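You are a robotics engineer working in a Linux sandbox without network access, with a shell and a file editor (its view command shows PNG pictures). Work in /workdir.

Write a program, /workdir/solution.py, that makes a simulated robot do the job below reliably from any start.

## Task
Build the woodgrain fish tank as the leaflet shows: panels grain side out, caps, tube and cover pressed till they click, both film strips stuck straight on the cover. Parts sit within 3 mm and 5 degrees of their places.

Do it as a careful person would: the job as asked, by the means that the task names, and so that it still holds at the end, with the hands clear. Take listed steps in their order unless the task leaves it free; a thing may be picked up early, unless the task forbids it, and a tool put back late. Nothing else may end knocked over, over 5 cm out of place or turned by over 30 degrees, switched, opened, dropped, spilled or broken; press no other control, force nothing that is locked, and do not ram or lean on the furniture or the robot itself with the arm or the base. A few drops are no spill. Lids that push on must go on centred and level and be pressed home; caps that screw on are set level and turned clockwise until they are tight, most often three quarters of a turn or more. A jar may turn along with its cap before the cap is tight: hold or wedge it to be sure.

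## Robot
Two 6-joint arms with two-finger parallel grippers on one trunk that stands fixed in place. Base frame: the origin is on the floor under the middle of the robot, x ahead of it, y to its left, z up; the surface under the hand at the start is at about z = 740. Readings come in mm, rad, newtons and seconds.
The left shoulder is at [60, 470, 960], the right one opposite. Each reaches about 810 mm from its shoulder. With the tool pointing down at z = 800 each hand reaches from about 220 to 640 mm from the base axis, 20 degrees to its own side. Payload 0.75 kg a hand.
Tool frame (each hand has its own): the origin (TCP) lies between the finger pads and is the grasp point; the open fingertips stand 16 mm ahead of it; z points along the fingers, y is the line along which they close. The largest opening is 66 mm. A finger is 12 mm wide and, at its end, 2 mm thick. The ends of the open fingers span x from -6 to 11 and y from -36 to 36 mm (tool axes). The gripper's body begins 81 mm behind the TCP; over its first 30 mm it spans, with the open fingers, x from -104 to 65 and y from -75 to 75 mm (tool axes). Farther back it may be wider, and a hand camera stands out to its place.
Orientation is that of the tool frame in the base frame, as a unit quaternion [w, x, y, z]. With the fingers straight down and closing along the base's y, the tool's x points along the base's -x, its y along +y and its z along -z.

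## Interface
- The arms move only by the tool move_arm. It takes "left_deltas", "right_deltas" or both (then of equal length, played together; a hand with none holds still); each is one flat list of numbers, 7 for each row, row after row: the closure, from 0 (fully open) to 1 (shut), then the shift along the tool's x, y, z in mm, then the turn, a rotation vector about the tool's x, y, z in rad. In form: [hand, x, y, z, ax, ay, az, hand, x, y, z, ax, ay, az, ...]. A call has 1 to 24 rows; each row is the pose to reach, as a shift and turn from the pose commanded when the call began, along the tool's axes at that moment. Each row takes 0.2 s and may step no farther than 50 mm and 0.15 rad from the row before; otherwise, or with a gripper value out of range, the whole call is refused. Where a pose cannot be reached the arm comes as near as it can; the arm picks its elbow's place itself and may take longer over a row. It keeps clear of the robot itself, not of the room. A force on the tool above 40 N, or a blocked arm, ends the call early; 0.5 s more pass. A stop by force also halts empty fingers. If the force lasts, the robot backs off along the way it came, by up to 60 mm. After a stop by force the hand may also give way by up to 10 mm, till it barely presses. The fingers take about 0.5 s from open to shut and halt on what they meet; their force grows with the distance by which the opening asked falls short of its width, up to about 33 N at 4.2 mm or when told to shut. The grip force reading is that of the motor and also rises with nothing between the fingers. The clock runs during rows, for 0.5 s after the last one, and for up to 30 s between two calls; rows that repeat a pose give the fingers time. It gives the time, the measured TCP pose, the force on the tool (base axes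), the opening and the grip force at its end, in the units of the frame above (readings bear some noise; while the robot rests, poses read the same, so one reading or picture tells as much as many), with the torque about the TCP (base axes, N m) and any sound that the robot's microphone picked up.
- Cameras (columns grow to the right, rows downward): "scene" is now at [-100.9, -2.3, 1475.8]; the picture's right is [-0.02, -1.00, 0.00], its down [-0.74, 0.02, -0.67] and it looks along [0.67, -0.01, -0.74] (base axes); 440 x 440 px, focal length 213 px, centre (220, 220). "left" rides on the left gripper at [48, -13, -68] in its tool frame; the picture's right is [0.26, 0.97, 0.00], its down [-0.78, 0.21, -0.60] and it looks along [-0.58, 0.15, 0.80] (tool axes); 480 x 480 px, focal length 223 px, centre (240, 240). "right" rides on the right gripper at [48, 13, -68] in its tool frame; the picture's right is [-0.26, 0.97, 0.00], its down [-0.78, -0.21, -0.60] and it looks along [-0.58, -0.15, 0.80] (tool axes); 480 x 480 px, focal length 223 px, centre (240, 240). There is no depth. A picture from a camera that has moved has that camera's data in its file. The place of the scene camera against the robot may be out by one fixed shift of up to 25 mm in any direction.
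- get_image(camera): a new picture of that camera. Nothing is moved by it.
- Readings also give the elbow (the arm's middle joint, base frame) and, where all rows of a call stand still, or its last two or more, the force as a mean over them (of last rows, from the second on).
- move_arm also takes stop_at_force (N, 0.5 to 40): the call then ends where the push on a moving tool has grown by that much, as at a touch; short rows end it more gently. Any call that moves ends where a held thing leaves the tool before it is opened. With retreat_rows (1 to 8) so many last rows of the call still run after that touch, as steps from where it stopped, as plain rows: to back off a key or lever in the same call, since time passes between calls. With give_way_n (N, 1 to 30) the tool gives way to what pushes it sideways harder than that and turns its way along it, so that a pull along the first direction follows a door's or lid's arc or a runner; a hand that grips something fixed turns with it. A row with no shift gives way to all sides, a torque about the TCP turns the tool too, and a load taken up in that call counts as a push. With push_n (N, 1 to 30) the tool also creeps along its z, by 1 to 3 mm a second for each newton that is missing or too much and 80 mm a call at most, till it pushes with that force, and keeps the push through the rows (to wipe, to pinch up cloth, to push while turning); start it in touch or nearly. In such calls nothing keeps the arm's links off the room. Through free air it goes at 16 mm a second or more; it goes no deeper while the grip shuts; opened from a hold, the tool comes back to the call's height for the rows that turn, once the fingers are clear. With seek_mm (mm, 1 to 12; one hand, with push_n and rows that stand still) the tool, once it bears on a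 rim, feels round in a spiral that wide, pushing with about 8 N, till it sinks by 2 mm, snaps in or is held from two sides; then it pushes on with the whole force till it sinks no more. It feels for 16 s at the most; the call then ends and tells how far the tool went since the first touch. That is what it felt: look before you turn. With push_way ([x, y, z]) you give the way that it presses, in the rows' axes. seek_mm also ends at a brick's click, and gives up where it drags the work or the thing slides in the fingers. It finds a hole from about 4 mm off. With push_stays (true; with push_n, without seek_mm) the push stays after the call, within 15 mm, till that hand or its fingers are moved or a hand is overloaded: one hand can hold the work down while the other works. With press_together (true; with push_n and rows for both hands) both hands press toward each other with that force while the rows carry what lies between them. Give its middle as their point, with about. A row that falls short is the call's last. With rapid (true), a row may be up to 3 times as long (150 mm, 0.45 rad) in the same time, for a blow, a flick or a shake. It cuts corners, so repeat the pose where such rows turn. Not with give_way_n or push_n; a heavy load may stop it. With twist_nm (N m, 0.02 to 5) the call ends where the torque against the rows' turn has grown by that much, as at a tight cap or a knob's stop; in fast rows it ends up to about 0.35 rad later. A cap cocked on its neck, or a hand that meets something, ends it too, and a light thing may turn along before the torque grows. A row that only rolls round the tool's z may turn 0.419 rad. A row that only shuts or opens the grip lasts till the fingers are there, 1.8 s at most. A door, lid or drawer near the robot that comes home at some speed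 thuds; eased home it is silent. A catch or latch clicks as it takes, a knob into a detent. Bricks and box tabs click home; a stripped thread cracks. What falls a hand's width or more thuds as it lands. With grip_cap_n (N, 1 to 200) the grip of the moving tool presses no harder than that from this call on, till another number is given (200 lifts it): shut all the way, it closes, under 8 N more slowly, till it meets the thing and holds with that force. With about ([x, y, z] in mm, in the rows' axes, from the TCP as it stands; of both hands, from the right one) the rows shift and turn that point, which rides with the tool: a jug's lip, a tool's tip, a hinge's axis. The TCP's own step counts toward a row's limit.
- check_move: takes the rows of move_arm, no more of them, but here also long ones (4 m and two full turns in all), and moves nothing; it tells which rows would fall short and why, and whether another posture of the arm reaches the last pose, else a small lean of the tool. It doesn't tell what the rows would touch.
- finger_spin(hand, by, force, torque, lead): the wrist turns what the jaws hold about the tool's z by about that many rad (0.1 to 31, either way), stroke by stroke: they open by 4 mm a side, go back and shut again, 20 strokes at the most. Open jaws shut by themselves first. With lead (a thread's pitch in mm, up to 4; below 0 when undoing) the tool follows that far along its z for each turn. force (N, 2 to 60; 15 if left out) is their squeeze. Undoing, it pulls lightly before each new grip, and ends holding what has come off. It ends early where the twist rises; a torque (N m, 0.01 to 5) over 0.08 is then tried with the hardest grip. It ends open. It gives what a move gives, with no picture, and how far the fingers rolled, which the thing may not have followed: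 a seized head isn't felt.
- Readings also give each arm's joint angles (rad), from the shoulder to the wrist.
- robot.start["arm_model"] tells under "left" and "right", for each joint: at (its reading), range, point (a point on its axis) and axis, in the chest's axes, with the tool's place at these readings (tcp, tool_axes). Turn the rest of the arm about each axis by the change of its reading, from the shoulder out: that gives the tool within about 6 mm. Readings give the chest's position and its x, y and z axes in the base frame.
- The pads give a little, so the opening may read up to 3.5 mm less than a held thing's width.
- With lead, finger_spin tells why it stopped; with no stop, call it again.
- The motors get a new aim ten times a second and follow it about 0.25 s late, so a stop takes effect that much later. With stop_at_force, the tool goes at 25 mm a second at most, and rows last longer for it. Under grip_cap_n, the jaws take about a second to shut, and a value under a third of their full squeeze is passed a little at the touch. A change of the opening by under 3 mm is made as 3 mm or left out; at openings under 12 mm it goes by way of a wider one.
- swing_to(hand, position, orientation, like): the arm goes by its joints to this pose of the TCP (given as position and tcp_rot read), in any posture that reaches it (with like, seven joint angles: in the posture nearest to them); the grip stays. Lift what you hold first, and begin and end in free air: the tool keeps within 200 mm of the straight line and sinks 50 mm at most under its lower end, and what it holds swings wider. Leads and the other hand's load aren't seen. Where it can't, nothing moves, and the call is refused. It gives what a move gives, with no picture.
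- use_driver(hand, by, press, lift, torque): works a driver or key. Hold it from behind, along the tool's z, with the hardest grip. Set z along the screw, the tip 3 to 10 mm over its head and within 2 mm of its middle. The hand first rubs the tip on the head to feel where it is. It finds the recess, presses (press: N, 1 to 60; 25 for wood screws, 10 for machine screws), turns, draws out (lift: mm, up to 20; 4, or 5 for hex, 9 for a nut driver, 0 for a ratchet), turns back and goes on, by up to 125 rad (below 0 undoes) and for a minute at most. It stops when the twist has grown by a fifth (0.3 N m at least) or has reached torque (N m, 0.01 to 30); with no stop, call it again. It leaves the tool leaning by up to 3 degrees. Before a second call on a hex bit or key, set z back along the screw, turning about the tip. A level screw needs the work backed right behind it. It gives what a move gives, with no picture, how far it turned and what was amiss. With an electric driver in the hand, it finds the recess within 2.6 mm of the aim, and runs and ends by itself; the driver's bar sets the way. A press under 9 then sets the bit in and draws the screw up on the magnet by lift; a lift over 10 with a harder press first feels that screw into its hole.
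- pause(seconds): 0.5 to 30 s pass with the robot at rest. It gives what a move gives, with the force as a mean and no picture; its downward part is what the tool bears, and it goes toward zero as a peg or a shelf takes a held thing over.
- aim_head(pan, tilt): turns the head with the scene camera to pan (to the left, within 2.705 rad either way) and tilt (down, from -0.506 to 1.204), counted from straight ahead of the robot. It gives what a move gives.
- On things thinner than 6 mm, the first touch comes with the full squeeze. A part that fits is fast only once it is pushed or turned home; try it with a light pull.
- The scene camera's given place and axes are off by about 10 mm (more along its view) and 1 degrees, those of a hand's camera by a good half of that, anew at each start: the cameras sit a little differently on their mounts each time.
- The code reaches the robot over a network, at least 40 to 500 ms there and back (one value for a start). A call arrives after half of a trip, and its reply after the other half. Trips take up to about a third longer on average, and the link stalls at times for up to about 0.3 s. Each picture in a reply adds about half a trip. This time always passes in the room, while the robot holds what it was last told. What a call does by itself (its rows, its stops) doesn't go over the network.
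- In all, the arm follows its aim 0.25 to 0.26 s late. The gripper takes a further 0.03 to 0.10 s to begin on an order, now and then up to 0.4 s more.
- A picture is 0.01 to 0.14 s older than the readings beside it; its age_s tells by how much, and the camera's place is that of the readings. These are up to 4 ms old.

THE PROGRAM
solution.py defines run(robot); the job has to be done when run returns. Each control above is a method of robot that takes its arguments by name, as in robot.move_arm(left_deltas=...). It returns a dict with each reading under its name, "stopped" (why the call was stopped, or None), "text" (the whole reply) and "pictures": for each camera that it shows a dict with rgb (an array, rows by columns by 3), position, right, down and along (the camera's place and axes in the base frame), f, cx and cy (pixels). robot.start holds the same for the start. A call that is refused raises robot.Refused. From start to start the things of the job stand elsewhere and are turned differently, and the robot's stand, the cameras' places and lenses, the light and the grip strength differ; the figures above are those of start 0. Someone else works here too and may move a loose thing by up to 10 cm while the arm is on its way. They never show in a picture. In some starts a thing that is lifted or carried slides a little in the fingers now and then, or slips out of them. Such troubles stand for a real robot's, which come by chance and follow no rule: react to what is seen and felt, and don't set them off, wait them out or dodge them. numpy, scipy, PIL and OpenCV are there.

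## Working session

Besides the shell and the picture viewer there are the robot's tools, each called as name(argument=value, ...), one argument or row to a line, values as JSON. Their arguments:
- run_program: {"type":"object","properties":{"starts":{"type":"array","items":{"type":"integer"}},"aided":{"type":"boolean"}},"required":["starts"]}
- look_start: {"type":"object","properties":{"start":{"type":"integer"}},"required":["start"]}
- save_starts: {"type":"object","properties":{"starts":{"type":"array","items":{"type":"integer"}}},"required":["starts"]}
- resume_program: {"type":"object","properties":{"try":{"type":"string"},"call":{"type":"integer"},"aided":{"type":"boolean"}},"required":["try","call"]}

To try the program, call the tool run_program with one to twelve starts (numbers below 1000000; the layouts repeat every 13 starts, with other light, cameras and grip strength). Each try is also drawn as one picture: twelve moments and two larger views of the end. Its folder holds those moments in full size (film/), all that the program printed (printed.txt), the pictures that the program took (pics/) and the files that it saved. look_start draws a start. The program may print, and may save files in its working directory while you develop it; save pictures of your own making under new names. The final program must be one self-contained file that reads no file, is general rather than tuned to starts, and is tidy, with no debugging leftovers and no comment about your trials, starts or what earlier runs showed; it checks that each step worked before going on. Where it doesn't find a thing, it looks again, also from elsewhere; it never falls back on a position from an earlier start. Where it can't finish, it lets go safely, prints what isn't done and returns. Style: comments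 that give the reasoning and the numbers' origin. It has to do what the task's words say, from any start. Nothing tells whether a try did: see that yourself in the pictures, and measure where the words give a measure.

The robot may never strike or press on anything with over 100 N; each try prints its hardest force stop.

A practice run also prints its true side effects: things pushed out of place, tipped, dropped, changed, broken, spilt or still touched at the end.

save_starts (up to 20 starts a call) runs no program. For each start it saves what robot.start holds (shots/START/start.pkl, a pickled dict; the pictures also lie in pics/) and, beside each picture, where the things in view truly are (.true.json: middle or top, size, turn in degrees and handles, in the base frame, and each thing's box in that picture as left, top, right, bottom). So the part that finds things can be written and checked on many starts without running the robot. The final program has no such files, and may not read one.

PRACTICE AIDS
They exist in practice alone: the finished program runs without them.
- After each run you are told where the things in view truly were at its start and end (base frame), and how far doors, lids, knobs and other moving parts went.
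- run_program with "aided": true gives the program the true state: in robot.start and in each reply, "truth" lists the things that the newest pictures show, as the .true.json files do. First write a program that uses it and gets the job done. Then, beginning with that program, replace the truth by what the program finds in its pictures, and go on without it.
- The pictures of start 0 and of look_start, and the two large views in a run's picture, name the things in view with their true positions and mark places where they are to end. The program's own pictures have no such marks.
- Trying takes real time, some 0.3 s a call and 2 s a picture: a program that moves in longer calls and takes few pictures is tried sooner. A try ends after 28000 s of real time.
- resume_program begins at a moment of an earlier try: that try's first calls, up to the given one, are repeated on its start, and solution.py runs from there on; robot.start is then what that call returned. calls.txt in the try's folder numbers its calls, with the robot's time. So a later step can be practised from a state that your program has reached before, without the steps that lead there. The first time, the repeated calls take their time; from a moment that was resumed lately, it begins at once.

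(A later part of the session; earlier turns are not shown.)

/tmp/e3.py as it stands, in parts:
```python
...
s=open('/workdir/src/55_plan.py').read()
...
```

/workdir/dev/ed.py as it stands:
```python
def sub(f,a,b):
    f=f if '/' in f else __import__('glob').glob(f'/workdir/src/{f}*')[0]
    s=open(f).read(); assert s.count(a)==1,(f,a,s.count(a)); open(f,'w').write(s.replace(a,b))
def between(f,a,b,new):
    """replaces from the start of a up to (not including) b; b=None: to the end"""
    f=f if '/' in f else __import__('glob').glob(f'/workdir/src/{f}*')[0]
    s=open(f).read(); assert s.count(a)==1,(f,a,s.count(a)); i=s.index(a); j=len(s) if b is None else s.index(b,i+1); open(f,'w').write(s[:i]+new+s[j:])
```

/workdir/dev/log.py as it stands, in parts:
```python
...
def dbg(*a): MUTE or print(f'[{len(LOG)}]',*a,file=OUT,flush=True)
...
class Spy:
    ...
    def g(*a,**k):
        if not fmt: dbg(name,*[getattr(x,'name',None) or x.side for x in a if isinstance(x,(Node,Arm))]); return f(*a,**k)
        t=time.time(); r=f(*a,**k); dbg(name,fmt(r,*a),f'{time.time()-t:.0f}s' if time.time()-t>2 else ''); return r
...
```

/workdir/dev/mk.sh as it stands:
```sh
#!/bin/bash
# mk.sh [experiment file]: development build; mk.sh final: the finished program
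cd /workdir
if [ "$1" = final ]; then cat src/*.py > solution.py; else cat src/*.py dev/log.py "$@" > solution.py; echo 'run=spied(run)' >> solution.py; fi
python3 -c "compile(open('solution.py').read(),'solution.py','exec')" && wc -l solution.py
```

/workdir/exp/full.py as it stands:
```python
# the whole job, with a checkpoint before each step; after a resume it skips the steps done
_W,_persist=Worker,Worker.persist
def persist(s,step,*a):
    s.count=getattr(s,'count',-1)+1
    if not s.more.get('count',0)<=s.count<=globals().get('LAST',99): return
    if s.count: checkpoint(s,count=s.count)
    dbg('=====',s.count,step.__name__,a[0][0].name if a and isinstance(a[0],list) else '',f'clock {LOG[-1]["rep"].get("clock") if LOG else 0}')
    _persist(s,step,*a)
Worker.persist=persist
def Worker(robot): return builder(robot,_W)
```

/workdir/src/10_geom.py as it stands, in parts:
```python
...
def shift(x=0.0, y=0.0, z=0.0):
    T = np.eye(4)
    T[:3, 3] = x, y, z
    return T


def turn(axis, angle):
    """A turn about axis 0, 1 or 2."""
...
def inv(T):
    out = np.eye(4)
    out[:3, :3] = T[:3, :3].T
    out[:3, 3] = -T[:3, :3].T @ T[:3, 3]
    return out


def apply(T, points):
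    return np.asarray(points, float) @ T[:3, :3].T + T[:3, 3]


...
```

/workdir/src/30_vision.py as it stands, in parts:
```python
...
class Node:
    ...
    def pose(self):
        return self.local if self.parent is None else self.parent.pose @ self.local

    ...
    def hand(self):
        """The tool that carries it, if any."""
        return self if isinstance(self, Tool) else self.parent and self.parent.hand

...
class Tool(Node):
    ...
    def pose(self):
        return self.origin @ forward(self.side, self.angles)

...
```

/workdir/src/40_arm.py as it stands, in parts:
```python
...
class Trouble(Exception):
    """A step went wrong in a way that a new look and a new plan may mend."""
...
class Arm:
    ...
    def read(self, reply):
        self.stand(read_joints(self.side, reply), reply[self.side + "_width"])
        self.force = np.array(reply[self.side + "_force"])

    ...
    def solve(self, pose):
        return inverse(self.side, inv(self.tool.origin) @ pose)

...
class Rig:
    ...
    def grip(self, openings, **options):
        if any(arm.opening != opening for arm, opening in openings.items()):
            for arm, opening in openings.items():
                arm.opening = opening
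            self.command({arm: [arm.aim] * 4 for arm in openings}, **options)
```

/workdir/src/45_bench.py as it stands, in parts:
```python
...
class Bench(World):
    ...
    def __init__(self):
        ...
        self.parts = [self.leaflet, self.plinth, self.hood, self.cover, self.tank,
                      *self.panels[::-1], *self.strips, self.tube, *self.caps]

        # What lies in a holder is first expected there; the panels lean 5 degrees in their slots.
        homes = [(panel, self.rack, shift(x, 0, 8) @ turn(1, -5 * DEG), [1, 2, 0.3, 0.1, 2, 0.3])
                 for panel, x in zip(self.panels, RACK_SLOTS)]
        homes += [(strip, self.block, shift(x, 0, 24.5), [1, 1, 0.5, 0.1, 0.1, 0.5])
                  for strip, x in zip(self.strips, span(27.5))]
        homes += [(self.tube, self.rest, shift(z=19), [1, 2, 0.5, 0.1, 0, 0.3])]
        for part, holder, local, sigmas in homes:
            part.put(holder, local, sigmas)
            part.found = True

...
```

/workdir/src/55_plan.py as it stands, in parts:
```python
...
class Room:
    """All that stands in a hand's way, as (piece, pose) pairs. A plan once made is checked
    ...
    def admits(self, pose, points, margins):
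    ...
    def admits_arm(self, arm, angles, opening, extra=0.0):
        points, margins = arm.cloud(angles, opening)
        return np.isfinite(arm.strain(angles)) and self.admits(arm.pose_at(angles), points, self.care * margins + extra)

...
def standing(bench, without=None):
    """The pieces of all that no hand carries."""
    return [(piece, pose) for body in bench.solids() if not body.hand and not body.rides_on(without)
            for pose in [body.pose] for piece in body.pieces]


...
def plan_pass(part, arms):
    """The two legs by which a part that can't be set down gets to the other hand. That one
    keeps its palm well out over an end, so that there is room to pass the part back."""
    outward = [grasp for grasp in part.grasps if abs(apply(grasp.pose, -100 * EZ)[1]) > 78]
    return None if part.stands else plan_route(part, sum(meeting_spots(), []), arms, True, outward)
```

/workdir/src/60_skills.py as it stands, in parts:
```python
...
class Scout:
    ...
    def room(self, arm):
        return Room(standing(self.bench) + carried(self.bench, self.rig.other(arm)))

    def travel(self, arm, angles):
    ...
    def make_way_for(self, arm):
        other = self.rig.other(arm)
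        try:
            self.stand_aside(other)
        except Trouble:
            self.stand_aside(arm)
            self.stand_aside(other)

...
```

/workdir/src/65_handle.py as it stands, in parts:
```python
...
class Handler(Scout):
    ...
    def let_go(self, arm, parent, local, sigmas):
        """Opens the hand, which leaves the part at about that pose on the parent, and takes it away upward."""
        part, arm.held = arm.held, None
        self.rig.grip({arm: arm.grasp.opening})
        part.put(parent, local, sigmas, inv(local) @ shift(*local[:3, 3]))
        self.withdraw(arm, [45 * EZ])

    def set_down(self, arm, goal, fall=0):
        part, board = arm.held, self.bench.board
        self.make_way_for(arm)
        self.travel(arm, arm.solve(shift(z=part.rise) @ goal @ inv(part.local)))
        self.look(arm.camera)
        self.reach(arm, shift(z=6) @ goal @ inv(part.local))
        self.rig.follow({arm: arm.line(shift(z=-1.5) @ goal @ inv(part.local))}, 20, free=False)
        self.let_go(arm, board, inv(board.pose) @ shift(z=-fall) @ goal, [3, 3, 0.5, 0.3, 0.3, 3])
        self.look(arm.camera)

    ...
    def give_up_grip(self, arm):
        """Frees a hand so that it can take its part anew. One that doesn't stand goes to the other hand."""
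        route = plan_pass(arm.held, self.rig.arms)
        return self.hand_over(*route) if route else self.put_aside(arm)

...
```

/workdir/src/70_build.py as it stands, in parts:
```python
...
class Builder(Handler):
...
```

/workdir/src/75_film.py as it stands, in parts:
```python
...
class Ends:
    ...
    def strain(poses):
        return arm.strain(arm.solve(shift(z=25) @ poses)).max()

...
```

```bash
cd /workdir && cat > /tmp/e8.py <<'EOF'
exec(open('/workdir/dev/ed.py').read())
sub('45','shift(z=19), [1, 2, 0.5, 0.1, 0, 0.3])','shift(z=19), [1, 0.7, 0.5, 0.1, 0, 0.3])')
sub('65','''        """Frees a hand so that it can take its part anew. One that doesn't stand goes to the other hand."""
        route = plan_pass(arm.held, self.rig.arms)''','''        """Frees a hand so that it can take its part anew. A panel goes to the other
        hand; the tube is laid on the board, where its ends can be seen."""
        route = plan_pass(arm.held, self.rig.arms) if arm.held in self.bench.panels else None''')
sub('65','''        self.let_go(arm, board, inv(board.pose) @ shift(z=-fall) @ goal, [3, 3, 0.5, 0.3, 0.3, 3])''',
'''        doubt = 3 if part.stands else 7
        self.let_go(arm, board, inv(board.pose) @ shift(z=-fall) @ goal, [doubt, doubt, 0.5, 0.3, 0.3, 3])''')
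EOF
python /tmp/e8.py; dev/mk.sh exp/full.py; cat src/75_film.py; sed -n 110,228p src/40_arm.py
```

```text
2707 solution.py
# ----------------------------------------------------------------------------
# The film strips. They are limp, so each hand pinches one overhanging end by
# its faces and the two carry a strip between them.
# ----------------------------------------------------------------------------

BEND = 34.0  # degrees: the flattest that a hand can point with its palm clear of the board
BITE = 9.0  # how much of an end the pads take

# The strips' places on the cover: the middles of its flat top and of its slope.
FILM_PLACES = {"top": shift(11, 0, 30.5), "slope": shift(-17, 0, 19) @ turn(1, -np.pi / 4) @ shift(z=0.5)}

# Stages of a hand: its opening, and how far its lower finger is outward and upward of where it holds the end.
ABOVE, BESIDE, UNDER = (22, 22, 30), (22, 22, -17), (22, -0.5, -20)
# Fingers shut on the flat strip would drive it lengthwise, so the lower one first raises the end to their
# slant. So would a hand that moved while the other was still open; the last 6 mm are shut with the TCP at rest.
SHUTTING, SHUT = ((22, 0, -2), (14, 0, -1), (6, 1.7, -1.5)), (0, 0, 1)
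# The hands come together as they rise, so that the strip peels off from both ends instead of being stretched.
PEELING = ((0, -4, 12), (0, -9, 24), (0, -12, 40), (0, -6, 55))
# Carried, it sags by 12 mm. Much higher over the cover, the left wrist would come to its limit.
CARRYING, AWAY = (0, -2, 28), (6, 25, 17)


def end_pose(side, slant, way_round, opening, out, up):
    """The tool's pose against the strip. It may come at a slant, and with its camera on either side."""
    end = turn(2, np.pi * (side == "right")) @ shift(0, FOLD + out, up) @ turn(0, BEND * DEG)
    return (end @ shift(0, TAB - BITE / 2, opening / 2) @ turn(2, slant * DEG) @ turn(0, np.pi / 2)
            @ turn(2, way_round * DEG) @ shift(*BITE / 2 * EZ - TIP_CORNERS.mean(0)))


class Ends:
    """Both hands at the ends of one strip."""

    def __init__(self, rig, strip, place):
        self.rig, cover, room = rig, strip.world.cover, Room(standing(strip.world, strip))
        over = cover.pose @ FILM_PLACES["top"]
        self.route = [strip.pose, shift(z=over[2, 3] - strip.pose[2, 3]) @ strip.pose, over]
        stages = [(strip.pose, stage) for stage in (ABOVE, BESIDE, UNDER, SHUTTING[0])]
        stages += [(frame, CARRYING) for frame in self.route]
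        stages += [(cover.pose @ place, stage) for stage in (CARRYING, (AWAY[0], 0, 0), AWAY)]

        def cost(arm, way):
            angles = [arm.solve(frame @ end_pose(arm.side, *way, *stage)) for frame, stage in stages]
            strain = arm.strain(np.array(angles)).max()
            # Between the plinth, the board and the rack, the hands may have to do with less room than elsewhere.
            for room.care in (1, 0.6, 0.25) if np.isfinite(strain) else ():
                if all(room.admits_arm(arm, q, stage[0]) for q, (_, stage) in zip(angles, stages)):
                    return strain / 2 + abs(way[0]) / 20 + way[1] / 360 + 5 * (1 - room.care) ** 2
            return np.inf

        self.offset = np.eye(4)  # how far from the planned spots the fingers shut
        self.strip, self.holding, self.laid, self.trim = strip, set(), False, np.zeros(6)
        best = {arm: min((cost(arm, way), way) for way in itertools.product(range(-30, 31, 10), (0, 180))) for arm in rig.arms}
        self.effort, self.ways = max(best.values())[0], {arm: way for arm, (_, way) in best.items()}
        require(np.isfinite(self.effort), "no room for a hand at the film strip's end")

    def pose(self, arm, stage):
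        return end_pose(arm.side, *self.ways[arm], *stage)

    def move(self, frames, stages, speed, free=True):
        """Takes the hands, in step, through these stages at these poses of the strip."""
        paths = {}
        for arm in self.rig.arms:
            arm.opening = stages[-1][0]
            paths[arm] = arm.line(*(frame @ self.pose(arm, stage) for frame in frames for stage in stages), steps=8)
            require(np.isfinite(arm.strain(np.array(paths[arm]))).all(), "out of reach")
        require(self.rig.follow(paths, speed, free), "stopped on the way")

    def settle(self, frame, stage):
        """Moves to a stage in free air, and again while the readings show a hand to be over 2 mm off."""
        for _ in range(3):
            self.move([frame], [stage], 40)
            if all(np.linalg.norm(apply(arm.tool.pose, TIP) - apply(frame @ self.pose(arm, stage), TIP)) < 2 for arm in self.rig.arms):
                break

    def halves(self):
        """Where the strip would be by each hand, if that holds it as planned."""
        return [arm.tool.pose @ inv(self.pose(arm, (0, 0, 0))) for arm in self.rig.arms]

    def between(self):
        """The pose of the strip when it is taut between the hands."""
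        halves = self.halves()
        left, right = apply(halves[0], FOLD * EY), apply(halves[1], -FOLD * EY)
        along = unit(left - right)
        across = unit(np.cross(along, sum(halves)[:3, 2]))
        pose = shift(*(left + right) / 2)
        pose[:3, :3] = np.column_stack([across, along, np.cross(across, along)])
        return pose

    def lower(self, frame, heights):
        """Brings the strip down taut, as slack would stick as a hump. Each hand aims 1.8 mm farther out
        than it is, for a pull of about 2 N. That also bends the arms aside, which each step trims out."""
        for height in heights:
            left, right = self.halves()
            out = (left - right)[:3, 3] @ frame[:3, 1] / 2 + 1.8
            require(out < 4.5, "the film strip has slipped out")  # held at both ends, it stops the hands sooner
            self.move([frame @ twist(self.trim)], [(0, out, height)], 20, free=False)
            if height > 0:
                self.trim -= 0.6 * untwist(inv(frame @ shift(z=height)) @ self.between())


def touches(strip, arm, room):
    """Poses in which the shut fingertips touch the arm's half of the strip, every 22 mm."""
    spots = apply(strip.pose, np.outer(np.arange(0.5, 4) * TAB * SIDE[arm.side], EY) + 0.5 * EZ)

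    def poses_with(attitude):
        corners = apply(attitude, np.vstack([TIP_CORNERS + side * EY for side in (-2, 2)]))
        depths = -corners @ strip.pose[:3, 2]
        return np.array([shift(*spot - corners[depths > depths.max() - 1].mean(0)) @ attitude for spot in spots])

    def strain(poses):
        return arm.strain(arm.solve(shift(z=25) @ poses)).max()

    # Straight down, the hands don't reach so high; they lean toward their shoulders.
    axis = unit(np.cross(EZ, shoulder(arm.side) - spots[0]))
    attitudes = [twist([0, 0, 0, *lean * DEG * axis]) @ pose for lean in (25, 40) for pose in turned(turn(1, np.pi), 0, 360, 45)]
    for poses in sorted(map(poses_with, attitudes), key=strain):
        if all(room.admits_arm(arm, q, 0) for z in (25, 3) for q in arm.solve(shift(z=z) @ poses)):
            return poses
    raise Trouble("no way to press the film strip down")


class Finisher(Builder):
    ends = None  # the hands' hold on the strip in work

    def efforts_ahead(self):
        yield from super().efforts_ahead()
        yield from (Ends(self.rig, strip, place).effort for strip, place in zip(self.bench.strips, FILM_PLACES.values()))

    def peel(self, strip, ends):
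        arms = self.rig.arms
        self.rig.grip({arm: ABOVE[0] for arm in arms})
        for arm in arms:
            self.travel(arm, arm.solve(strip.pose @ ends.pose(arm, ABOVE)))
        for stage in (BESIDE, UNDER):
            for arm in arms:
                self.look(arm.camera)
            require(strip.found, "the film strip has been moved")
            ends.settle(strip.pose, stage)
        strip.found, ends.holding = False, set(arms)
        for stage in SHUTTING[:-1]:
            ends.move([strip.pose], [stage], 25)
        ends.settle(strip.pose, SHUTTING[-1])
        self.rig.grip({arm: 0.0 for arm in arms})
        ends.offset = flattened(inv(strip.pose) @ ends.between())
        for stage in PEELING:
            ends.move([strip.pose], [stage], 25, free=False)
        for other in self.bench.strips:
            other.doubt([0 if other.seated else 3] * 2 + [0] * 4)
        # A tug tells whether both hands have it, while it can still be put back.
        ends.move([strip.pose], [(0, -1, 55)], 25, free=False)
        ends.lower(strip.pose, [55] * 4)
        ends.move([strip.pose], PEELING[-1:], 25, free=False)
        ends.trim[:] = 0

    def see_strip(self, strip, pose, bend, sigmas):
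        """Fits the strip from about that pose in both hands' cameras. Gives the share of its edges that they show."""
        cover = self.bench.cover
        strip.pieces, strip.found, strip.seated = strip_shape(bend), True, True
        strip.put(cover, inv(cover.pose) @ pose, sigmas)
        return tally(self.look(arm.camera).supports[strip] for arm in self.rig.arms)[0]

    def lay(self, strip, ends, place):
        """Till it is pressed, a strip comes off again; so one that lies askew is laid anew."""
        bench, rig, aim = self.bench, self.rig, place @ ends.offset
        cover, steepness = bench.cover, place[2, 0]
        ends.move(ends.route[1:], [CARRYING], 90)
        for last in (False, False, False, True):
            ends.move([cover.pose @ aim], [CARRYING], 50)
            ends.lower(cover.pose @ aim, (14, 10))
            self.see_strip(strip, ends.between(), BEND, [3, 0, 2, 0.5, 3, 1.5])
            # It keeps about a quarter of its sag to the side, and on the slope its lower edge lands first.
            sag = np.clip((inv(place) @ strip.local)[0, 3], -4, 4)
            ends.lower(cover.pose @ aim @ shift(1.1 * steepness - 0.25 * sag), (7, 4.5, 2.5, -1))
            # Only against the black cover does it show well: the table has its colour.
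            share = self.see_strip(strip, cover.pose @ place, BEND, [3, 0, 0.3, 0.1, 0.3, 1.5])
            miss = flattened(inv(place) @ strip.local)
            if last or (share > 0.4 and abs(miss[0, 3]) < min(1.9, 3.2 - FOLD * abs(yaw_of(miss)))):
                break
            ends.move([cover.pose @ aim], PEELING[:2], 20, free=False)
            strip.found = False
            for part in (bench.plinth, bench.tank, bench.hood):
                part.unsettle(2)  # the glue drags them along
            for arm in rig.arms:
                self.look(arm.camera)
            if share > 0.4:
                aim = aim @ twist(-untwist(miss) / 2)  # about half of a miss is chance
        require(share > 0.3, "the film strip has slipped out")
        rig.command({arm: [arm.pushing(arm.tool.pose, np.zeros(3))] * 2 for arm in rig.arms})
        strip.pieces, ends.laid = strip_shape(0), True

    def release(self, ends, arm):
        """Opens a little and draws the lower finger out from under the strip's end."""
        self.rig.grip({arm: AWAY[0]})
        away = arm.tool.pose @ inv(ends.pose(arm, (0, 0, 0))) @ ends.pose(arm, AWAY)
        self.rig.follow({arm: arm.line(away)}, 20, free=False)
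        ends.holding.remove(arm)

    def take_back(self, ends):
        """Carries the strip back to where it lay. How it lies there, a search has to tell."""
        strip, board, home = ends.strip, self.bench.board, ends.route[0]
        strip.pieces, strip.found, strip.seated = strip_shape(DROOP), False, False
        strip.put(board, inv(board.pose) @ home, np.zeros(6))
        reached = np.argmin([np.linalg.norm((frame @ shift(z=CARRYING[2]) - ends.between())[:3, 3]) for frame in ends.route])
        with contextlib.suppress(Trouble):
            ends.move(ends.route[reached::-1], [CARRYING], 60, free=False)
            ends.move([home], [*PEELING[1::-1], SHUT], 25, free=False)

    def recover(self):
        """Hands that are left pinching a strip first let go of it, or they would tear it away."""
        ends = self.ends
        if ends and ends.holding:
            if not ends.laid:
                self.take_back(ends)
            for arm in list(ends.holding):
                self.release(ends, arm)
        super().recover()

    def dab(self, strip, arm):
        """Presses the arm's half of the strip down with the shut fingertips, from the middle outward.

        On the slope the push leans only half as far as the face does, so that the tank doesn't tip."""
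        way, poses = -unit(strip.pose[:3, 2] + EZ), touches(strip, arm, self.room(arm))
        self.rig.grip({arm: 0.0})
        self.travel(arm, arm.solve(shift(z=25) @ poses[0]))
        for last, pose in zip([poses[0], *poses], poses):
            self.rig.follow({arm: arm.line(shift(*-7 * way) @ last, shift(*-7 * way) @ pose, pose)}, 35, free=False)
            self.rig.command({arm: [arm.pushing(pose, force * way) for force in (3, 6, 6, 6)]})
        self.withdraw(arm, [-25 * way])

    def lay_film(self, place):
        """Takes the next step toward a strip laid at that place on the cover. Tells whether it is."""
        bench = self.bench
        self.take_stock(bench.plinth, *bench.strips)
        for arm in self.rig.arms:
            self.make_way_for(arm)
        strip = next((strip for strip in bench.strips if strip.found and not strip.seated), None)
        require(strip and bench.cover.found, "a part isn't in sight")
        try:
            self.ends = Ends(self.rig, strip, place)
        except Trouble:
            self.shift_plinth(self.best_station(lambda: [Ends(self.rig, strip, place).effort]))
            return False
        self.peel(strip, self.ends)
        self.lay(strip, self.ends, place)
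        return True

    def press_film(self, place):
        """The glue clings to a finger that is drawn out, and would drag the strip along. So one hand
        holds on while the other lets go and presses its half down."""
        ends, strip, arms = self.ends, self.ends.strip, self.rig.arms
        for arm in arms:
            if arm in ends.holding:
                self.release(ends, arm)
            if not ends.holding:
                self.make_way_for(arm)
            self.dab(strip, arm)
        self.rig.grip({arm: OPEN for arm in arms})
        self.bench.plinth.unsettle(1)
        share = self.see_strip(strip, self.bench.cover.pose @ place, 0, [2, 2, 0.2, 0.1, 0.3, 1])
        require(share > 0.4, "the film strip doesn't lie flat")
        return True
        return np.where((room > 0).all(-1), 2 * np.exp(-room / 0.12).sum(-1), np.inf)

    def eased(self, angles):
        return np.clip(angles, *(LIMITS + [0.05, -0.05]).T + self.tool.local[:6])

    def solve(self, pose):
        return inverse(self.side, inv(self.tool.origin) @ pose)

    def pose_at(self, angles):
        return self.tool.origin @ forward(self.side, angles)

    def line(self, *goals, steps=0):
        """The path of straight moves through these poses, each in so many steps or as many as it needs."""
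        poses = []
        for start, goal in zip((self.tool.pose, *goals), goals):
            way = untwist(inv(start) @ goal)
            count = steps or int(max(np.linalg.norm(way[:3]) / 8, np.linalg.norm(way[3:]) / 0.08)) + 1
            poses += [start @ twist(way * (i + 1) / count) for i in range(count)]
        return list(self.solve(np.array(poses)))

    def reading_for(self, angles):
        return angles - self.tool.basis(angles - self.tool.local[:6]) @ self.tool.local

    def pushing(self, pose, force):
        """The command that bends the joints' springs so far that the hand, held at the pose, exerts the force."""
        q = self.reading_for(self.solve(pose))
        torques = force @ jacobian(self.side, q, apply(forward(self.side, q), TIP))[:3] / 1000
        return q + self.friction.lag(q, np.clip(torques / 0.2, -1, 1)) + torques / STIFFNESS

    def rows(self, commands):
        origin = inv(forward(self.side, self.aim))
        return [float(value) for q in commands
                for value in (1 - self.opening / OPEN, *untwist(origin @ forward(self.side, q)))]


def strides(side, path):
    """The length of each step of a path. A radian of the hand's turn, or of any joint's,
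    counts as 340 mm, as the limits for a row (50 mm, 0.15 rad) have it."""
    poses = [forward(side, q) for q in path]
    steps = np.array([untwist(inv(a) @ b) for a, b in zip(poses, poses[1:])])
    turns = np.maximum(np.linalg.norm(steps[:, 3:], axis=1), np.abs(np.diff(path, axis=0)).max(1))
    return np.maximum(np.linalg.norm(steps[:, :3], axis=1), 340 * turns) + 1e-6


def resample(path, places, ticks):
    return np.stack([np.interp(ticks, places, column) for column in path.T], 1)


class Rig:
    """The robot's two arms."""

    def __init__(self, robot, world):
        self.robot, self.clicks = robot, 0
        self.arms = self.left, self.right = [Arm(world, side) for side in SIDE]
        self.take(robot.start)

    def other(self, arm):
        return self.right if arm is self.left else self.left

    def take(self, reply):
        for arm in self.arms:
            arm.read(reply)
        self.clicks += bool(re.search("heard:.*(snap|click)", reply["text"]))
        return reply

    def swing(self, arm, angles):
        """The one move to an absolute pose; after it the commanded pose is known."""
        pose = forward(arm.side, angles)
        self.take(self.robot.swing_to(hand=arm.side, position=pose[:3, 3].tolist(),
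                                      orientation=np.roll(Rotation.from_matrix(pose[:3, :3]).as_quat(), 1).tolist(),
                                      like=np.insert(angles, 2, 0).tolist()))
        arm.aim, arm.adrift = angles, False

    def command(self, tracks, **options):
        """Plays equally long lists of commanded joint angles, with rows put in where a step
        is too long for one. Tells whether they ran to their end."""
        tracks = {arm: np.array([arm.aim, *track]) for arm, track in tracks.items()}
        splits = np.max([strides(arm.side, track) for arm, track in tracks.items()], 0) // 47 + 1
        ticks = np.concatenate([i + np.arange(1, n + 1) / n for i, n in enumerate(splits)])
        for first in range(0, len(ticks), 24):
            batch = {arm: resample(track, np.arange(len(track)), ticks[first:first + 24]) for arm, track in tracks.items()}
            rows = {arm.side + "_deltas": arm.rows(track) for arm, track in batch.items()}
            reply = self.take(self.robot.move_arm(**rows, **options))
            cut_short = reply["stopped"] or "out of reach" in reply["text"]
            for arm, track in batch.items():
                arm.aim, arm.adrift = (arm.tool.joints, True) if cut_short else (track[-1], arm.adrift)
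            if cut_short:
                return False
        return True

    def follow(self, paths, speed=210.0, free=True, **options):
        """Moves arms along their paths, point by point together (mm/s). `free` says that they touch nothing.

        The last command is held for two rows while the joints catch up, and then put in the
        middle of the dead band, where they stay put instead of creeping on."""
        paths = {arm: np.array([arm.tool.angles, *path]) for arm, path in paths.items()}
        places = np.r_[0, np.cumsum(np.max([strides(arm.side, path) for arm, path in paths.items()], 0))]
        count = int(places[-1] / (ROW_TIME * speed)) + 1
        tracks, wanted = {}, {}
        for arm, path in paths.items():
            angles = resample(path, places, np.linspace(0, places[-1], count + 1))
            wanted[arm] = np.array([arm.reading_for(q) for q in angles])
            ways = np.clip(np.diff(wanted[arm], axis=0) * count / 0.001, -1, 1)
            track = [q + arm.friction.lag(q, way) for q, way in zip(wanted[arm][1:], ways)]
            tracks[arm] = track + [track[-1]] * 2 + [wanted[arm][-1] + arm.friction.lag(wanted[arm][-1])]
        done = self.command(tracks, **options)
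        if done and free:
            for arm, q in wanted.items():
                way = np.sign(q[-1] - q[-2]) * (np.abs(q[-1] - q[-2]) * count > Friction.SCATTER)
                arm.friction.learn(q[-1], tracks[arm][-2] - arm.tool.joints, way, np.abs(q[-1] - q[0]).max())
        return done

    def grip(self, openings, **options):
        if any(arm.opening != opening for arm, opening in openings.items()):
            for arm, opening in openings.items():
                arm.opening = opening
            self.command({arm: [arm.aim] * 4 for arm in openings}, **options)
```

```bash
cd /workdir && cat > exp/flat.py <<'EOF'
# lets one panel fall flat on the board; only the panels are built
LAST=5
_ins3=Builder.insert; FLAT={}
def ins3(s,arm,seat):
    b=s.bench; part=arm.held
    if not FLAT:
        FLAT['g']=g=np.random.default_rng(int(abs(s.first['left_position'][2]*977+s.first['right_position'][1]*131))); FLAT['n']=int(g.integers(4))
    if sum(p.seated for p in b.panels)==FLAT['n']:
        FLAT['n']=-1; g=FLAT['g']; room=Room(standing(b)); s.make_way_for(arm)
        for _ in range(4000):
            P=b.board.pose@shift(g.uniform(-130,130),g.uniform(-380,380),25)@turn(2,g.uniform(0,6.3))@turn(1,0.45)
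            q=arm.solve(P@inv(part.local))
            if np.isfinite(arm.strain(q)) and room.admits(P,part.skin,20) and room.admits(shift(z=-12)@P@turn(1,1.1),part.skin,8) and s.room(arm).admits_arm(arm,q,30,8): break
        s.travel(arm,q); s.rig.grip({arm:30}); s.rig.grip({arm:0}); dbg('DROP',part.name,apply(inv(b.board.pose)@P,part.middle)); raise Trouble('dropped on purpose')
    _ins3(s,arm,seat)
Builder.insert=ins3
EOF
cat > exp/tubeoff.py <<'EOF'
# the tube is believed 7 mm off lengthwise after the first pick
_cl4=Builder.clasp; OFF=[]
def cl4(s,arm,part,grasp):
    r=_cl4(s,arm,part,grasp)
    if r and part is s.bench.tube and not OFF:
        OFF.append(1); part.local=part.local@shift(y=7 if int(s.first['left_position'][2]*10)%2 else -7); dbg('OFFSET')
    return r
Builder.clasp=cl4
EOF
dev/mk.sh exp/flat.py exp/full.py; cat dev/rs.sh
```

```text
2723 solution.py
#!/bin/bash
# rs.sh run ck : registers the checkpoint and prints the call to resume at
echo "$1/ck$2.pkl" >> /workdir/dev/resume.txt
awk -v n=$2 '$1+0<=n && $1+0>0 && !/get_image/ {l=$0} END{print l}' /workdir/runs/$1/calls.txt | cut -c1-80
```

run_program(
  starts=[144,145,146,147,148,149],
  aided=true,
)

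```text
start 144: the program ran to its end; ended at 503 s after 205 calls; force stops 0; side effects: none; picture: runs/041_start144/film.png
truly, at the start (base frame, mm): fish tank plinth middle [548.0, 47.0, 777.0], turned -89.0 degrees; long woodgrain panel middle [440.0, 326.0, 777.0], turned -89.0 degrees; long woodgrain panel middle [478.0, 326.0, 777.0], turned -89.0 degrees; short woodgrain panel middle [364.0, 325.0, 777.0], turned -89.0 degrees; short woodgrain panel middle [402.0, 326.0, 777.0], turned -89.0 degrees; small clear tank middle [582.0, 317.0, 809.0], turned -89.0 degrees; small tank hood middle [630.0, -256.0, 764.0], turned -10.0 degrees; small woodgrain film strip middle [358.0, 45.0, 772.0], turned -89.0 degrees; small woodgrain film strip middle [413.0, 46.0, 772.0], turned -89.0 degrees; corner cap middle [366.0, -59.0, 758.0], turned -95.0 degrees; corner cap middle [419.0, -128.0, 758.0], turned 9.0 degrees; corner cap middle [455.0, -133.0, 758.0], turned -104.0 degrees; corner cap middle [580.0, -110.0, 758.0], turned 71.0 degrees; lamp tube middle [386.0, -255.0, 768.0], turned -89.0 degrees; light cover middle [467.0, -334.0, 764.0], turned -88.0 degrees; wooden tube rest middle [386.0, -255.0, 761.0], turned -89.0 degrees
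truly, at the end (base frame, mm): fish tank plinth middle [521.0, 28.0, 777.0], turned -84.0 degrees; long woodgrain panel middle [587.0, 35.0, 777.0], turned 96.0 degrees; long woodgrain panel middle [454.0, 21.0, 777.0], turned 96.0 degrees; short woodgrain panel middle [510.0, 134.0, 777.0], turned -174.0 degrees; short woodgrain panel middle [532.0, -77.0, 777.0], turned 6.0 degrees; small clear tank middle [582.0, 317.0, 809.0], turned -89.0 degrees; small tank hood middle [630.0, -256.0, 764.0], turned -10.0 degrees; small woodgrain film strip middle [358.0, 45.0, 772.0], turned -89.0 degrees; small woodgrain film strip middle [413.0, 46.0, 772.0], turned -89.0 degrees; lamp tube middle [386.0, -255.0, 768.0], turned -89.0 degrees; light cover middle [467.0, -334.0, 764.0], turned -88.0 degrees; green project board middle [493.0, 46.0, 744.0], turned -89.0 degrees; waxed film block middle [385.0, 45.0, 761.0], turned -89.0 degrees; wooden panel stand middle [420.0, 326.0, 758.0], turned -89.0 degrees; woodgrain fish tank leaflet middle [812.0, 72.0, 873.0], turned -97.0 degrees; wooden tube rest middle [386.0, -255.0, 761.0], turned -89.0 degrees
The fish tank is built.
calls 205 pics 60 real 701 in calls 441

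start 145: the program ran to its end; ended at 1361 s after 471 calls; force stops 0; side effects: aq right is still touched; picture: runs/041_start145/film.png
truly, at the start (base frame, mm): fish tank plinth middle [500.0, 50.0, 777.0], turned -90.0 degrees; long woodgrain panel middle [394.0, 330.0, 777.0], turned -90.0 degrees; long woodgrain panel middle [432.0, 330.0, 777.0], turned -90.0 degrees; short woodgrain panel middle [318.0, 330.0, 777.0], turned -90.0 degrees; short woodgrain panel middle [356.0, 330.0, 777.0], turned -90.0 degrees; small clear tank middle [537.0, 320.0, 809.0], turned -90.0 degrees; small tank hood middle [540.0, -250.0, 764.0], turned -90.0 degrees; small woodgrain film strip middle [310.0, 50.0, 772.0], turned -90.0 degrees; small woodgrain film strip middle [365.0, 50.0, 772.0], turned -90.0 degrees; corner cap middle [366.0, 191.0, 758.0], turned 52.0 degrees; corner cap middle [359.0, -83.0, 758.0], turned 98.0 degrees; corner cap middle [415.0, -102.0, 758.0], turned -90.0 degrees; corner cap middle [364.0, -127.0, 758.0], turned 159.0 degrees; lamp tube middle [335.0, -250.0, 768.0], turned -90.0 degrees; light cover middle [417.0, -250.0, 764.0], turned -90.0 degrees; wooden tube rest middle [335.0, -250.0, 761.0], turned -90.0 degrees
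truly, at the end (base frame, mm): fish tank plinth middle [477.0, 37.0, 777.0], turned -90.0 degrees; long woodgrain panel middle [544.0, 36.0, 777.0], turned 90.0 degrees; long woodgrain panel middle [410.0, 37.0, 777.0], turned -90.0 degrees; short woodgrain panel middle [477.0, -70.0, 777.0], turned 0.0 degrees; short woodgrain panel middle [384.0, 80.0, 976.0], turned -90.0 degrees; small clear tank middle [537.0, 320.0, 809.0], turned -90.0 degrees; small tank hood middle [540.0, -250.0, 764.0], turned -90.0 degrees; small woodgrain film strip middle [310.0, 50.0, 772.0], turned -90.0 degrees; small woodgrain film strip middle [365.0, 50.0, 772.0], turned -90.0 degrees; corner cap middle [366.0, 191.0, 758.0], turned 52.0 degrees; corner cap middle [415.0, -102.0, 758.0], turned -90.0 degrees; corner cap middle [364.0, -127.0, 758.0], turned 159.0 degrees; lamp tube middle [335.0, -250.0, 768.0], turned -90.0 degrees; light cover middle [417.0, -250.0, 764.0], turned -90.0 degrees; waxed film block middle [338.0, 50.0, 761.0], turned -90.0 degrees; green project board middle [445.0, 50.0, 744.0], turned -90.0 degrees
Gave up: it gets no farther. Not done: the left panel, the back left cap, the back right cap, the front left cap, the front right cap, making room for the film, the tank, the hood, the tube, the cover, laying the film strip on the top, pressing the film strip on the top, laying the film strip on the slope, pressing the film strip on the slope.
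calls 471 pics 86 real 1851 in calls 1192

start 146: the program ran to its end; ended at 266 s after 105 calls; force stops 0; side effects: none; picture: runs/041_start146/film.png
truly, at the start (base frame, mm): fish tank plinth middle [546.0, 25.0, 777.0], turned -81.0 degrees; long woodgrain panel middle [444.0, 280.0, 777.0], turned -90.0 degrees; long woodgrain panel middle [482.0, 280.0, 777.0], turned -90.0 degrees; short woodgrain panel middle [368.0, 280.0, 777.0], turned -90.0 degrees; short woodgrain panel middle [406.0, 280.0, 777.0], turned -90.0 degrees; small clear tank middle [587.0, 270.0, 809.0], turned -90.0 degrees; small tank hood middle [676.0, -338.0, 763.0], turned -94.0 degrees; small woodgrain film strip middle [360.0, 0.0, 772.0], turned -90.0 degrees; small woodgrain film strip middle [415.0, 0.0, 772.0], turned -90.0 degrees; corner cap middle [384.0, 86.0, 758.0], turned -150.0 degrees; corner cap middle [561.0, -138.0, 758.0], turned 163.0 degrees; corner cap middle [519.0, -217.0, 758.0], turned 96.0 degrees; corner cap middle [592.0, -173.0, 758.0], turned 12.0 degrees; lamp tube middle [385.0, -300.0, 768.0], turned -90.0 degrees; light cover middle [467.0, -300.0, 764.0], turned -90.0 degrees; waxed film block middle [388.0, 0.0, 761.0], turned -90.0 degrees
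truly, at the end (base frame, mm): fish tank plinth middle [520.0, -9.0, 777.0], turned -93.0 degrees; long woodgrain panel middle [586.0, -12.0, 777.0], turned 87.0 degrees; long woodgrain panel middle [398.0, 139.0, 751.0], turned -149.0 degrees; short woodgrain panel middle [371.0, 280.0, 777.0], turned -90.0 degrees; short woodgrain panel middle [406.0, 280.0, 777.0], turned -90.0 degrees; small clear tank middle [587.0, 270.0, 809.0], turned -90.0 degrees; small tank hood middle [676.0, -338.0, 763.0], turned -94.0 degrees; small woodgrain film strip middle [360.0, 0.0, 772.0], turned -90.0 degrees; small woodgrain film strip middle [415.0, 0.0, 772.0], turned -90.0 degrees; corner cap middle [384.0, 86.0, 758.0], turned -150.0 degrees; corner cap middle [561.0, -138.0, 758.0], turned 163.0 degrees; corner cap middle [519.0, -217.0, 758.0], turned 96.0 degrees; corner cap middle [592.0, -173.0, 758.0], turned 12.0 degrees; lamp tube middle [385.0, -300.0, 768.0], turned -90.0 degrees; light cover middle [467.0, -300.0, 764.0], turned -90.0 degrees; wooden tube rest middle [385.0, -300.0, 761.0], turned -90.0 degrees
Gave up: no hand can take it there. Not done: the front panel, the right panel, the left panel, the back left cap, the back right cap, the front left cap, the front right cap, making room for the film, the tank, the hood, the tube, the cover, laying the film strip on the top, pressing the film strip on the top, laying the film strip on the slope, pressing the film strip on the slope.
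calls 105 pics 32 real 1928 in calls 216

start 147: the program ran to its end; ended at 1459 s after 425 calls; force stops 0; side effects: none; picture: runs/041_start147/film.png
truly, at the start (base frame, mm): fish tank plinth middle [534.0, 95.0, 777.0], turned -90.0 degrees; long woodgrain panel middle [394.0, 380.0, 777.0], turned -90.0 degrees; long woodgrain panel middle [432.0, 380.0, 777.0], turned -90.0 degrees; short woodgrain panel middle [318.0, 380.0, 777.0], turned -90.0 degrees; short woodgrain panel middle [356.0, 380.0, 777.0], turned -90.0 degrees; small clear tank middle [537.0, 370.0, 809.0], turned -90.0 degrees; small tank hood middle [589.0, -282.0, 764.0], turned -117.0 degrees; small woodgrain film strip middle [310.0, 100.0, 772.0], turned -90.0 degrees; small woodgrain film strip middle [365.0, 100.0, 772.0], turned -90.0 degrees; corner cap middle [336.0, 9.0, 758.0], turned -164.0 degrees; corner cap middle [550.0, -68.0, 758.0], turned 78.0 degrees; corner cap middle [587.0, -45.0, 758.0], turned -172.0 degrees; corner cap middle [433.0, -65.0, 758.0], turned -135.0 degrees; lamp tube middle [335.0, -200.0, 768.0], turned -90.0 degrees; light cover middle [417.0, -200.0, 764.0], turned -90.0 degrees; waxed film block middle [338.0, 100.0, 761.0], turned -90.0 degrees
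truly, at the end (base frame, mm): fish tank plinth middle [475.0, 88.0, 777.0], turned -89.0 degrees; long woodgrain panel middle [541.0, 90.0, 777.0], turned 91.0 degrees; long woodgrain panel middle [303.0, -86.0, 751.0], turned -147.0 degrees; short woodgrain panel middle [317.0, 380.0, 777.0], turned -90.0 degrees; short woodgrain panel middle [355.0, 380.0, 777.0], turned -90.0 degrees; small clear tank middle [537.0, 370.0, 809.0], turned -90.0 degrees; small tank hood middle [589.0, -282.0, 764.0], turned -117.0 degrees; small woodgrain film strip middle [310.0, 100.0, 772.0], turned -90.0 degrees; small woodgrain film strip middle [365.0, 100.0, 772.0], turned -90.0 degrees; corner cap middle [550.0, -68.0, 758.0], turned 78.0 degrees; corner cap middle [587.0, -45.0, 758.0], turned -172.0 degrees; corner cap middle [433.0, -65.0, 758.0], turned -135.0 degrees; lamp tube middle [335.0, -200.0, 768.0], turned -90.0 degrees; light cover middle [417.0, -200.0, 764.0], turned -90.0 degrees; wooden panel stand middle [376.0, 380.0, 758.0], turned -90.0 degrees; wooden tube rest middle [335.0, -200.0, 761.0], turned -90.0 degrees
Gave up: the other hand missed the long panel. Not done: the front panel, the right panel, the left panel, the back left cap, the back right cap, the front left cap, the front right cap, making room for the film, the tank, the hood, the tube, the cover, laying the film strip on the top, pressing the film strip on the top, laying the film strip on the slope, pressing the film strip on the slope.
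calls 425 pics 76 real 1957 in calls 1192

start 148: the program ran to its end; ended at 1381 s after 461 calls; force stops 0; side effects: aq left is still touched; picture: runs/041_start148/film.png
truly, at the start (base frame, mm): fish tank plinth middle [483.0, 122.0, 777.0], turned -84.0 degrees; long woodgrain panel middle [394.0, 380.0, 777.0], turned -90.0 degrees; long woodgrain panel middle [432.0, 380.0, 777.0], turned -90.0 degrees; short woodgrain panel middle [318.0, 380.0, 777.0], turned -90.0 degrees; short woodgrain panel middle [356.0, 380.0, 777.0], turned -90.0 degrees; small clear tank middle [537.0, 370.0, 809.0], turned -90.0 degrees; small tank hood middle [599.0, -252.0, 764.0], turned 179.0 degrees; small woodgrain film strip middle [310.0, 100.0, 772.0], turned -90.0 degrees; small woodgrain film strip middle [365.0, 100.0, 772.0], turned -90.0 degrees; corner cap middle [323.0, -89.0, 758.0], turned 101.0 degrees; corner cap middle [588.0, -48.0, 758.0], turned 33.0 degrees; corner cap middle [605.0, -101.0, 758.0], turned -17.0 degrees; corner cap middle [633.0, -131.0, 748.0], turned -104.0 degrees; lamp tube middle [335.0, -200.0, 768.0], turned -90.0 degrees; light cover middle [417.0, -200.0, 764.0], turned -90.0 degrees; waxed film block middle [338.0, 100.0, 761.0], turned -90.0 degrees
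truly, at the end (base frame, mm): fish tank plinth middle [478.0, 91.0, 777.0], turned -90.0 degrees; long woodgrain panel middle [545.0, 92.0, 777.0], turned 90.0 degrees; long woodgrain panel middle [412.0, 91.0, 777.0], turned -90.0 degrees; short woodgrain panel middle [372.0, -92.0, 963.0], turned -61.0 degrees; short woodgrain panel middle [478.0, -16.0, 777.0], turned 0.0 degrees; small clear tank middle [537.0, 370.0, 809.0], turned -90.0 degrees; small tank hood middle [599.0, -252.0, 764.0], turned 179.0 degrees; small woodgrain film strip middle [310.0, 100.0, 772.0], turned -90.0 degrees; small woodgrain film strip middle [365.0, 100.0, 772.0], turned -90.0 degrees; corner cap middle [323.0, -89.0, 758.0], turned 101.0 degrees; corner cap middle [588.0, -48.0, 758.0], turned 33.0 degrees; corner cap middle [605.0, -101.0, 758.0], turned -17.0 degrees; corner cap middle [633.0, -131.0, 748.0], turned -104.0 degrees; lamp tube middle [335.0, -200.0, 768.0], turned -90.0 degrees; light cover middle [417.0, -200.0, 764.0], turned -90.0 degrees; wooden tube rest middle [335.0, -200.0, 761.0], turned -90.0 degrees
Gave up: it gets no farther. Not done: the left panel, the back left cap, the back right cap, the front left cap, the front right cap, making room for the film, the tank, the hood, the tube, the cover, laying the film strip on the top, pressing the film strip on the top, laying the film strip on the slope, pressing the film strip on the slope.
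calls 461 pics 80 real 1914 in calls 1195

start 149: the program ran to its end; ended at 433 s after 174 calls; force stops 0; side effects: none; picture: runs/041_start149/film.png
truly, at the start (base frame, mm): fish tank plinth middle [545.0, 19.0, 777.0], turned -85.0 degrees; long woodgrain panel middle [444.0, 280.0, 777.0], turned -90.0 degrees; long woodgrain panel middle [482.0, 280.0, 777.0], turned -90.0 degrees; short woodgrain panel middle [368.0, 280.0, 777.0], turned -90.0 degrees; short woodgrain panel middle [406.0, 280.0, 777.0], turned -90.0 degrees; small clear tank middle [587.0, 270.0, 809.0], turned -90.0 degrees; small tank hood middle [627.0, -358.0, 764.0], turned 102.0 degrees; small woodgrain film strip middle [360.0, 0.0, 772.0], turned -90.0 degrees; small woodgrain film strip middle [415.0, 0.0, 772.0], turned -90.0 degrees; corner cap middle [327.0, -169.0, 758.0], turned -146.0 degrees; corner cap middle [559.0, -188.0, 758.0], turned -172.0 degrees; corner cap middle [492.0, -154.0, 758.0], turned 127.0 degrees; corner cap middle [618.0, -175.0, 758.0], turned -91.0 degrees; lamp tube middle [385.0, -300.0, 768.0], turned -90.0 degrees; light cover middle [467.0, -300.0, 764.0], turned -90.0 degrees; wooden tube rest middle [385.0, -300.0, 761.0], turned -90.0 degrees
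truly, at the end (base frame, mm): fish tank plinth middle [520.0, -21.0, 777.0], turned -92.0 degrees; long woodgrain panel middle [587.0, -23.0, 777.0], turned 88.0 degrees; long woodgrain panel middle [453.0, -17.0, 777.0], turned -92.0 degrees; short woodgrain panel middle [525.0, 86.0, 777.0], turned 177.0 degrees; short woodgrain panel middle [516.0, -127.0, 777.0], turned -3.0 degrees; small clear tank middle [587.0, 270.0, 809.0], turned -90.0 degrees; small tank hood middle [627.0, -358.0, 764.0], turned 102.0 degrees; small woodgrain film strip middle [360.0, 0.0, 772.0], turned -90.0 degrees; small woodgrain film strip middle [415.0, 0.0, 772.0], turned -90.0 degrees; lamp tube middle [385.0, -300.0, 768.0], turned -90.0 degrees; light cover middle [467.0, -300.0, 764.0], turned -90.0 degrees; green project board middle [495.0, 0.0, 744.0], turned -90.0 degrees; waxed film block middle [388.0, 0.0, 761.0], turned -90.0 degrees; wooden panel stand middle [422.0, 281.0, 758.0], turned -90.0 degrees; woodgrain fish tank leaflet middle [811.0, -11.0, 873.0], turned -89.0 degrees; wooden tube rest middle [385.0, -300.0, 761.0], turned -90.0 degrees
The fish tank is built.
calls 174 pics 53 real 636 in calls 394
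```

```bash
cd /workdir && for s in 144 149 145 147 148 146; do echo "== $s"; sed -n '/DROP/,$p' runs/041_start$s/dbg.txt | grep -v "push\|look\|checkpoint\|shift_pl" | cut -c1-175 | head -$([ $s = 144 -o $s = 149 ] && echo 14 || echo 26); done
```

```text
== 144
[81] DROP long panel [-99.2 170.9  43. ]
[81] TROUBLE dropped on purpose
[84] search
[96] find long panel True [-96. 164.   1. -65. -69. -68.] 
[96] plan_route long panel  
[96] plan_route long panel left 3.1 at [13. 54. 20.] dir [-1.   0.1  0. ] to [380. -80. 950.] + right 0.6 at [  0. -22.  34.] dir [ 0.   0.4 -0.9] to [456.  19. 756.] 5s
[96] pick long panel left
[104] clasp True width 38.6 off [-2.3  0.   0.   0.  -0.4  0. ] 2s
[106] plan_route long panel  
[106] plan_route long panel left 1.5 at [14. 57. 20.] dir [-1.   0.1  0. ] to [380.  80. 950.] + right 0.5 at [  0. -23.  33.] dir [ 0.   0.5 -0.9] to [456.  19. 757.] 6s
[106] hand_over
[115] clasp True width 2.7 off [1.3 0.  0.2 0.  0.1 0. ] 
[118] plan_route long panel right 0.4 at [  0. -24.  32.] dir [ 0.   0.5 -0.9] to [457.  19. 756.] 
[118] insert right
== 149
== 145
[151] DROP short panel [-98.9 380.1  43. ]
[151] TROUBLE dropped on purpose
[153] search
[166] find short panel True [-99. 378.   2. -72.  67.  68.] 4s
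[166] plan_route short panel  
[166] plan_route short panel  5s
[166] best_station [ 32.5 -13.   -0.1] -> [ 32.5 -13.   -0.1] 97s
[166] plan_route short panel  
[166] plan_route short panel  5s
[166] plan_route short panel left 3.2 at [-13.  23.  20.] dir [1.  0.3 0. ] to [380.  80. 950.] + right 0.5 at [  0. -30.  38.] dir [ 0.   0.5 -0.9] to [380. -80. 950.] 5s
[166] pick short panel left
[174] clasp True width 38.9 off [2.  0.  1.1 0.  0.5 0. ] 
[176] plan_route short panel  
[176] plan_route short panel  4s
[176] best_station [ 32.5 -13.   -0.1] -> [ 32.5 -13.   -0.1] 
[176] plan_route short panel  
[176] plan_route short panel  4s
[176] plan_route short panel left 1.6 at [-13.  21.  20.] dir [1.  0.3 0. ] to [380. -80. 950.] + right 0.7 at [  0. -44.  37.] dir [ 0.   0.4 -0.9] to [380. -80. 950.] 8s
[176] hand_over
[183] clasp True width 3.0 off [-0.6  0.  -0.6  0.  -0.2  0. ] 
[186] plan_route short panel  
[186] plan_route short panel  3s
[186] best_station [ 32.5 -13.   -0.1] -> [ 32.5 -13.   -0.1] 
[186] plan_route short panel  
[186] plan_route short panel  4s
[186] plan_route short panel right 0.3 at [  0. -44.  36.] dir [ 0.   0.4 -0.9] to [380. -80. 950.] + left 0.4 at [ 0. 24. 32.] dir [ 0.  -0.6 -0.8] to [380.  80. 950.] 5s
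== 147
[94] DROP long panel [-126.2  155.1   43. ]
[94] TROUBLE dropped on purpose
[97] search
[109] find long panel True [-120.  146.   -1.  -56.  -70.  -61.] 3s
[109] plan_route long panel  
[109] plan_route long panel  4s
[109] best_station [ 30.1 -11.4   0.6] -> [ 30.1 -11.4   0.6] 34s
[109] plan_route long panel  
[109] plan_route long panel  4s
[109] plan_route long panel left 3.1 at [ 13. -54.  20.] dir [-1.  -0.1  0. ] to [380. -80. 950.] + right 0.4 at [ 0. 24. 32.] dir [ 0.  -0.6 -0.8] to [380. -80. 950.] 5s
[109] pick long panel left
[116] clasp True width 38.9 off [1.  0.  0.7 0.  0.2 0. ] 2s
[117]   >> stopped in row 8 (left hand): the held thing left the tool; the commanded pose is now the measured one | 
[117] TROUBLE stopped on the way
[120] search
[132] find long panel True [-132.  143.   -1.  -55.  -71.  -60.] 27s
[132] plan_route long panel  
[132] plan_route long panel  9s
[132] best_station [ 30.1 -11.3   0.6] -> [ 30.1 -11.3   0.6] 76s
[132] plan_route long panel  
[132] plan_route long panel  4s
[132] plan_route long panel left 3.1 at [ 15. -64.  20.] dir [-1.  -0.1  0. ] to [380. -80. 950.] + right 0.3 at [ 0. 24. 32.] dir [ 0.  -0.6 -0.8] to [380. -80. 950.] 4s
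[132] pick long panel left
[139] clasp True width 38.9 off [-0.1  0.  -3.   0.   0.   0. ] 
[141] plan_route long panel  
[141] plan_route long panel  9s
== 148
[132] DROP short panel [-101.8  158.    43. ]
[132] TROUBLE dropped on purpose
[135] search
[147] find short panel True [-87. 132.   4. -43. -85. -42.] 
[147] plan_route short panel  
[147] plan_route short panel  8s
[147] best_station [33.7 -8.6 -0.1] -> [33.7 -8.6 -0.1] 107s
[147] plan_route short panel  
[147] plan_route short panel  9s
[147] plan_route short panel left 3.1 at [16. 43. 20.] dir [-1.  -0.3  0. ] to [380. -80. 950.] + right 0.3 at [  0. -24.  32.] dir [ 0.   0.6 -0.8] to [380. -80. 950.] 8s
[147] pick short panel left
[154] clasp True width 39.0 off [-1.4  0.  -0.7  0.  -0.3  0. ] 
[156] plan_route short panel  
[156] plan_route short panel  6s
[156] best_station [33.7 -8.6 -0.1] -> [33.7 -8.6 -0.1] 
[156] plan_route short panel  
[156] plan_route short panel  5s
[156] plan_route short panel left 1.5 at [15. 45. 20.] dir [-1.  -0.2 -0. ] to [380. -80. 950.] + right 0.3 at [  0. -24.  32.] dir [ 0.   0.6 -0.8] to [380. -80. 950.] 8s
[156] hand_over
[164] clasp True width 2.7 off [ 1.1  0.  -0.9  0.   0.1  0. ] 
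[167] plan_route short panel  
[167] plan_route short panel  5s
[167] best_station [33.7 -8.6 -0.1] -> [33.7 -8.6 -0.1] 
[167] plan_route short panel  
[167] plan_route short panel  4s
[167] plan_route short panel right 0.2 at [  0. -24.  31.] dir [ 0.   0.6 -0.8] to [380.  80. 950.] + left 0.4 at [ 0. 30. 38.] dir [ 0.  -0.5 -0.9] to [380.  80. 950.] 4s
== 146
[89] DROP long panel [-100.3  148.4   43. ]
[89] TROUBLE dropped on purpose
[92] search
[105] find long panel True [-87. 122.  -1. -44. -77. -47.] 29s
[105] best_station [25.4 -8.7 -2.8] -> None 333s
[105] TROUBLE no hand can take it there
[105] best_station [25.4 -8.7 -2.8] -> None 250s
[105] TROUBLE no hand can take it there
[105] best_station [25.4 -8.7 -2.8] -> None 232s
[105] TROUBLE no hand can take it there
[105] best_station [25.4 -8.7 -2.8] -> None 232s
[105] TROUBLE no hand can take it there
[105] best_station [25.4 -8.7 -2.8] -> None 224s
[105] TROUBLE no hand can take it there
[105] best_station [25.4 -8.7 -2.8] -> None 225s
[105] TROUBLE no hand can take it there
[105] TROUBLE no hand can take it there
[105] ===== 4 retire  clock 265.5
[105] ===== 5 retire  clock 265.5
```

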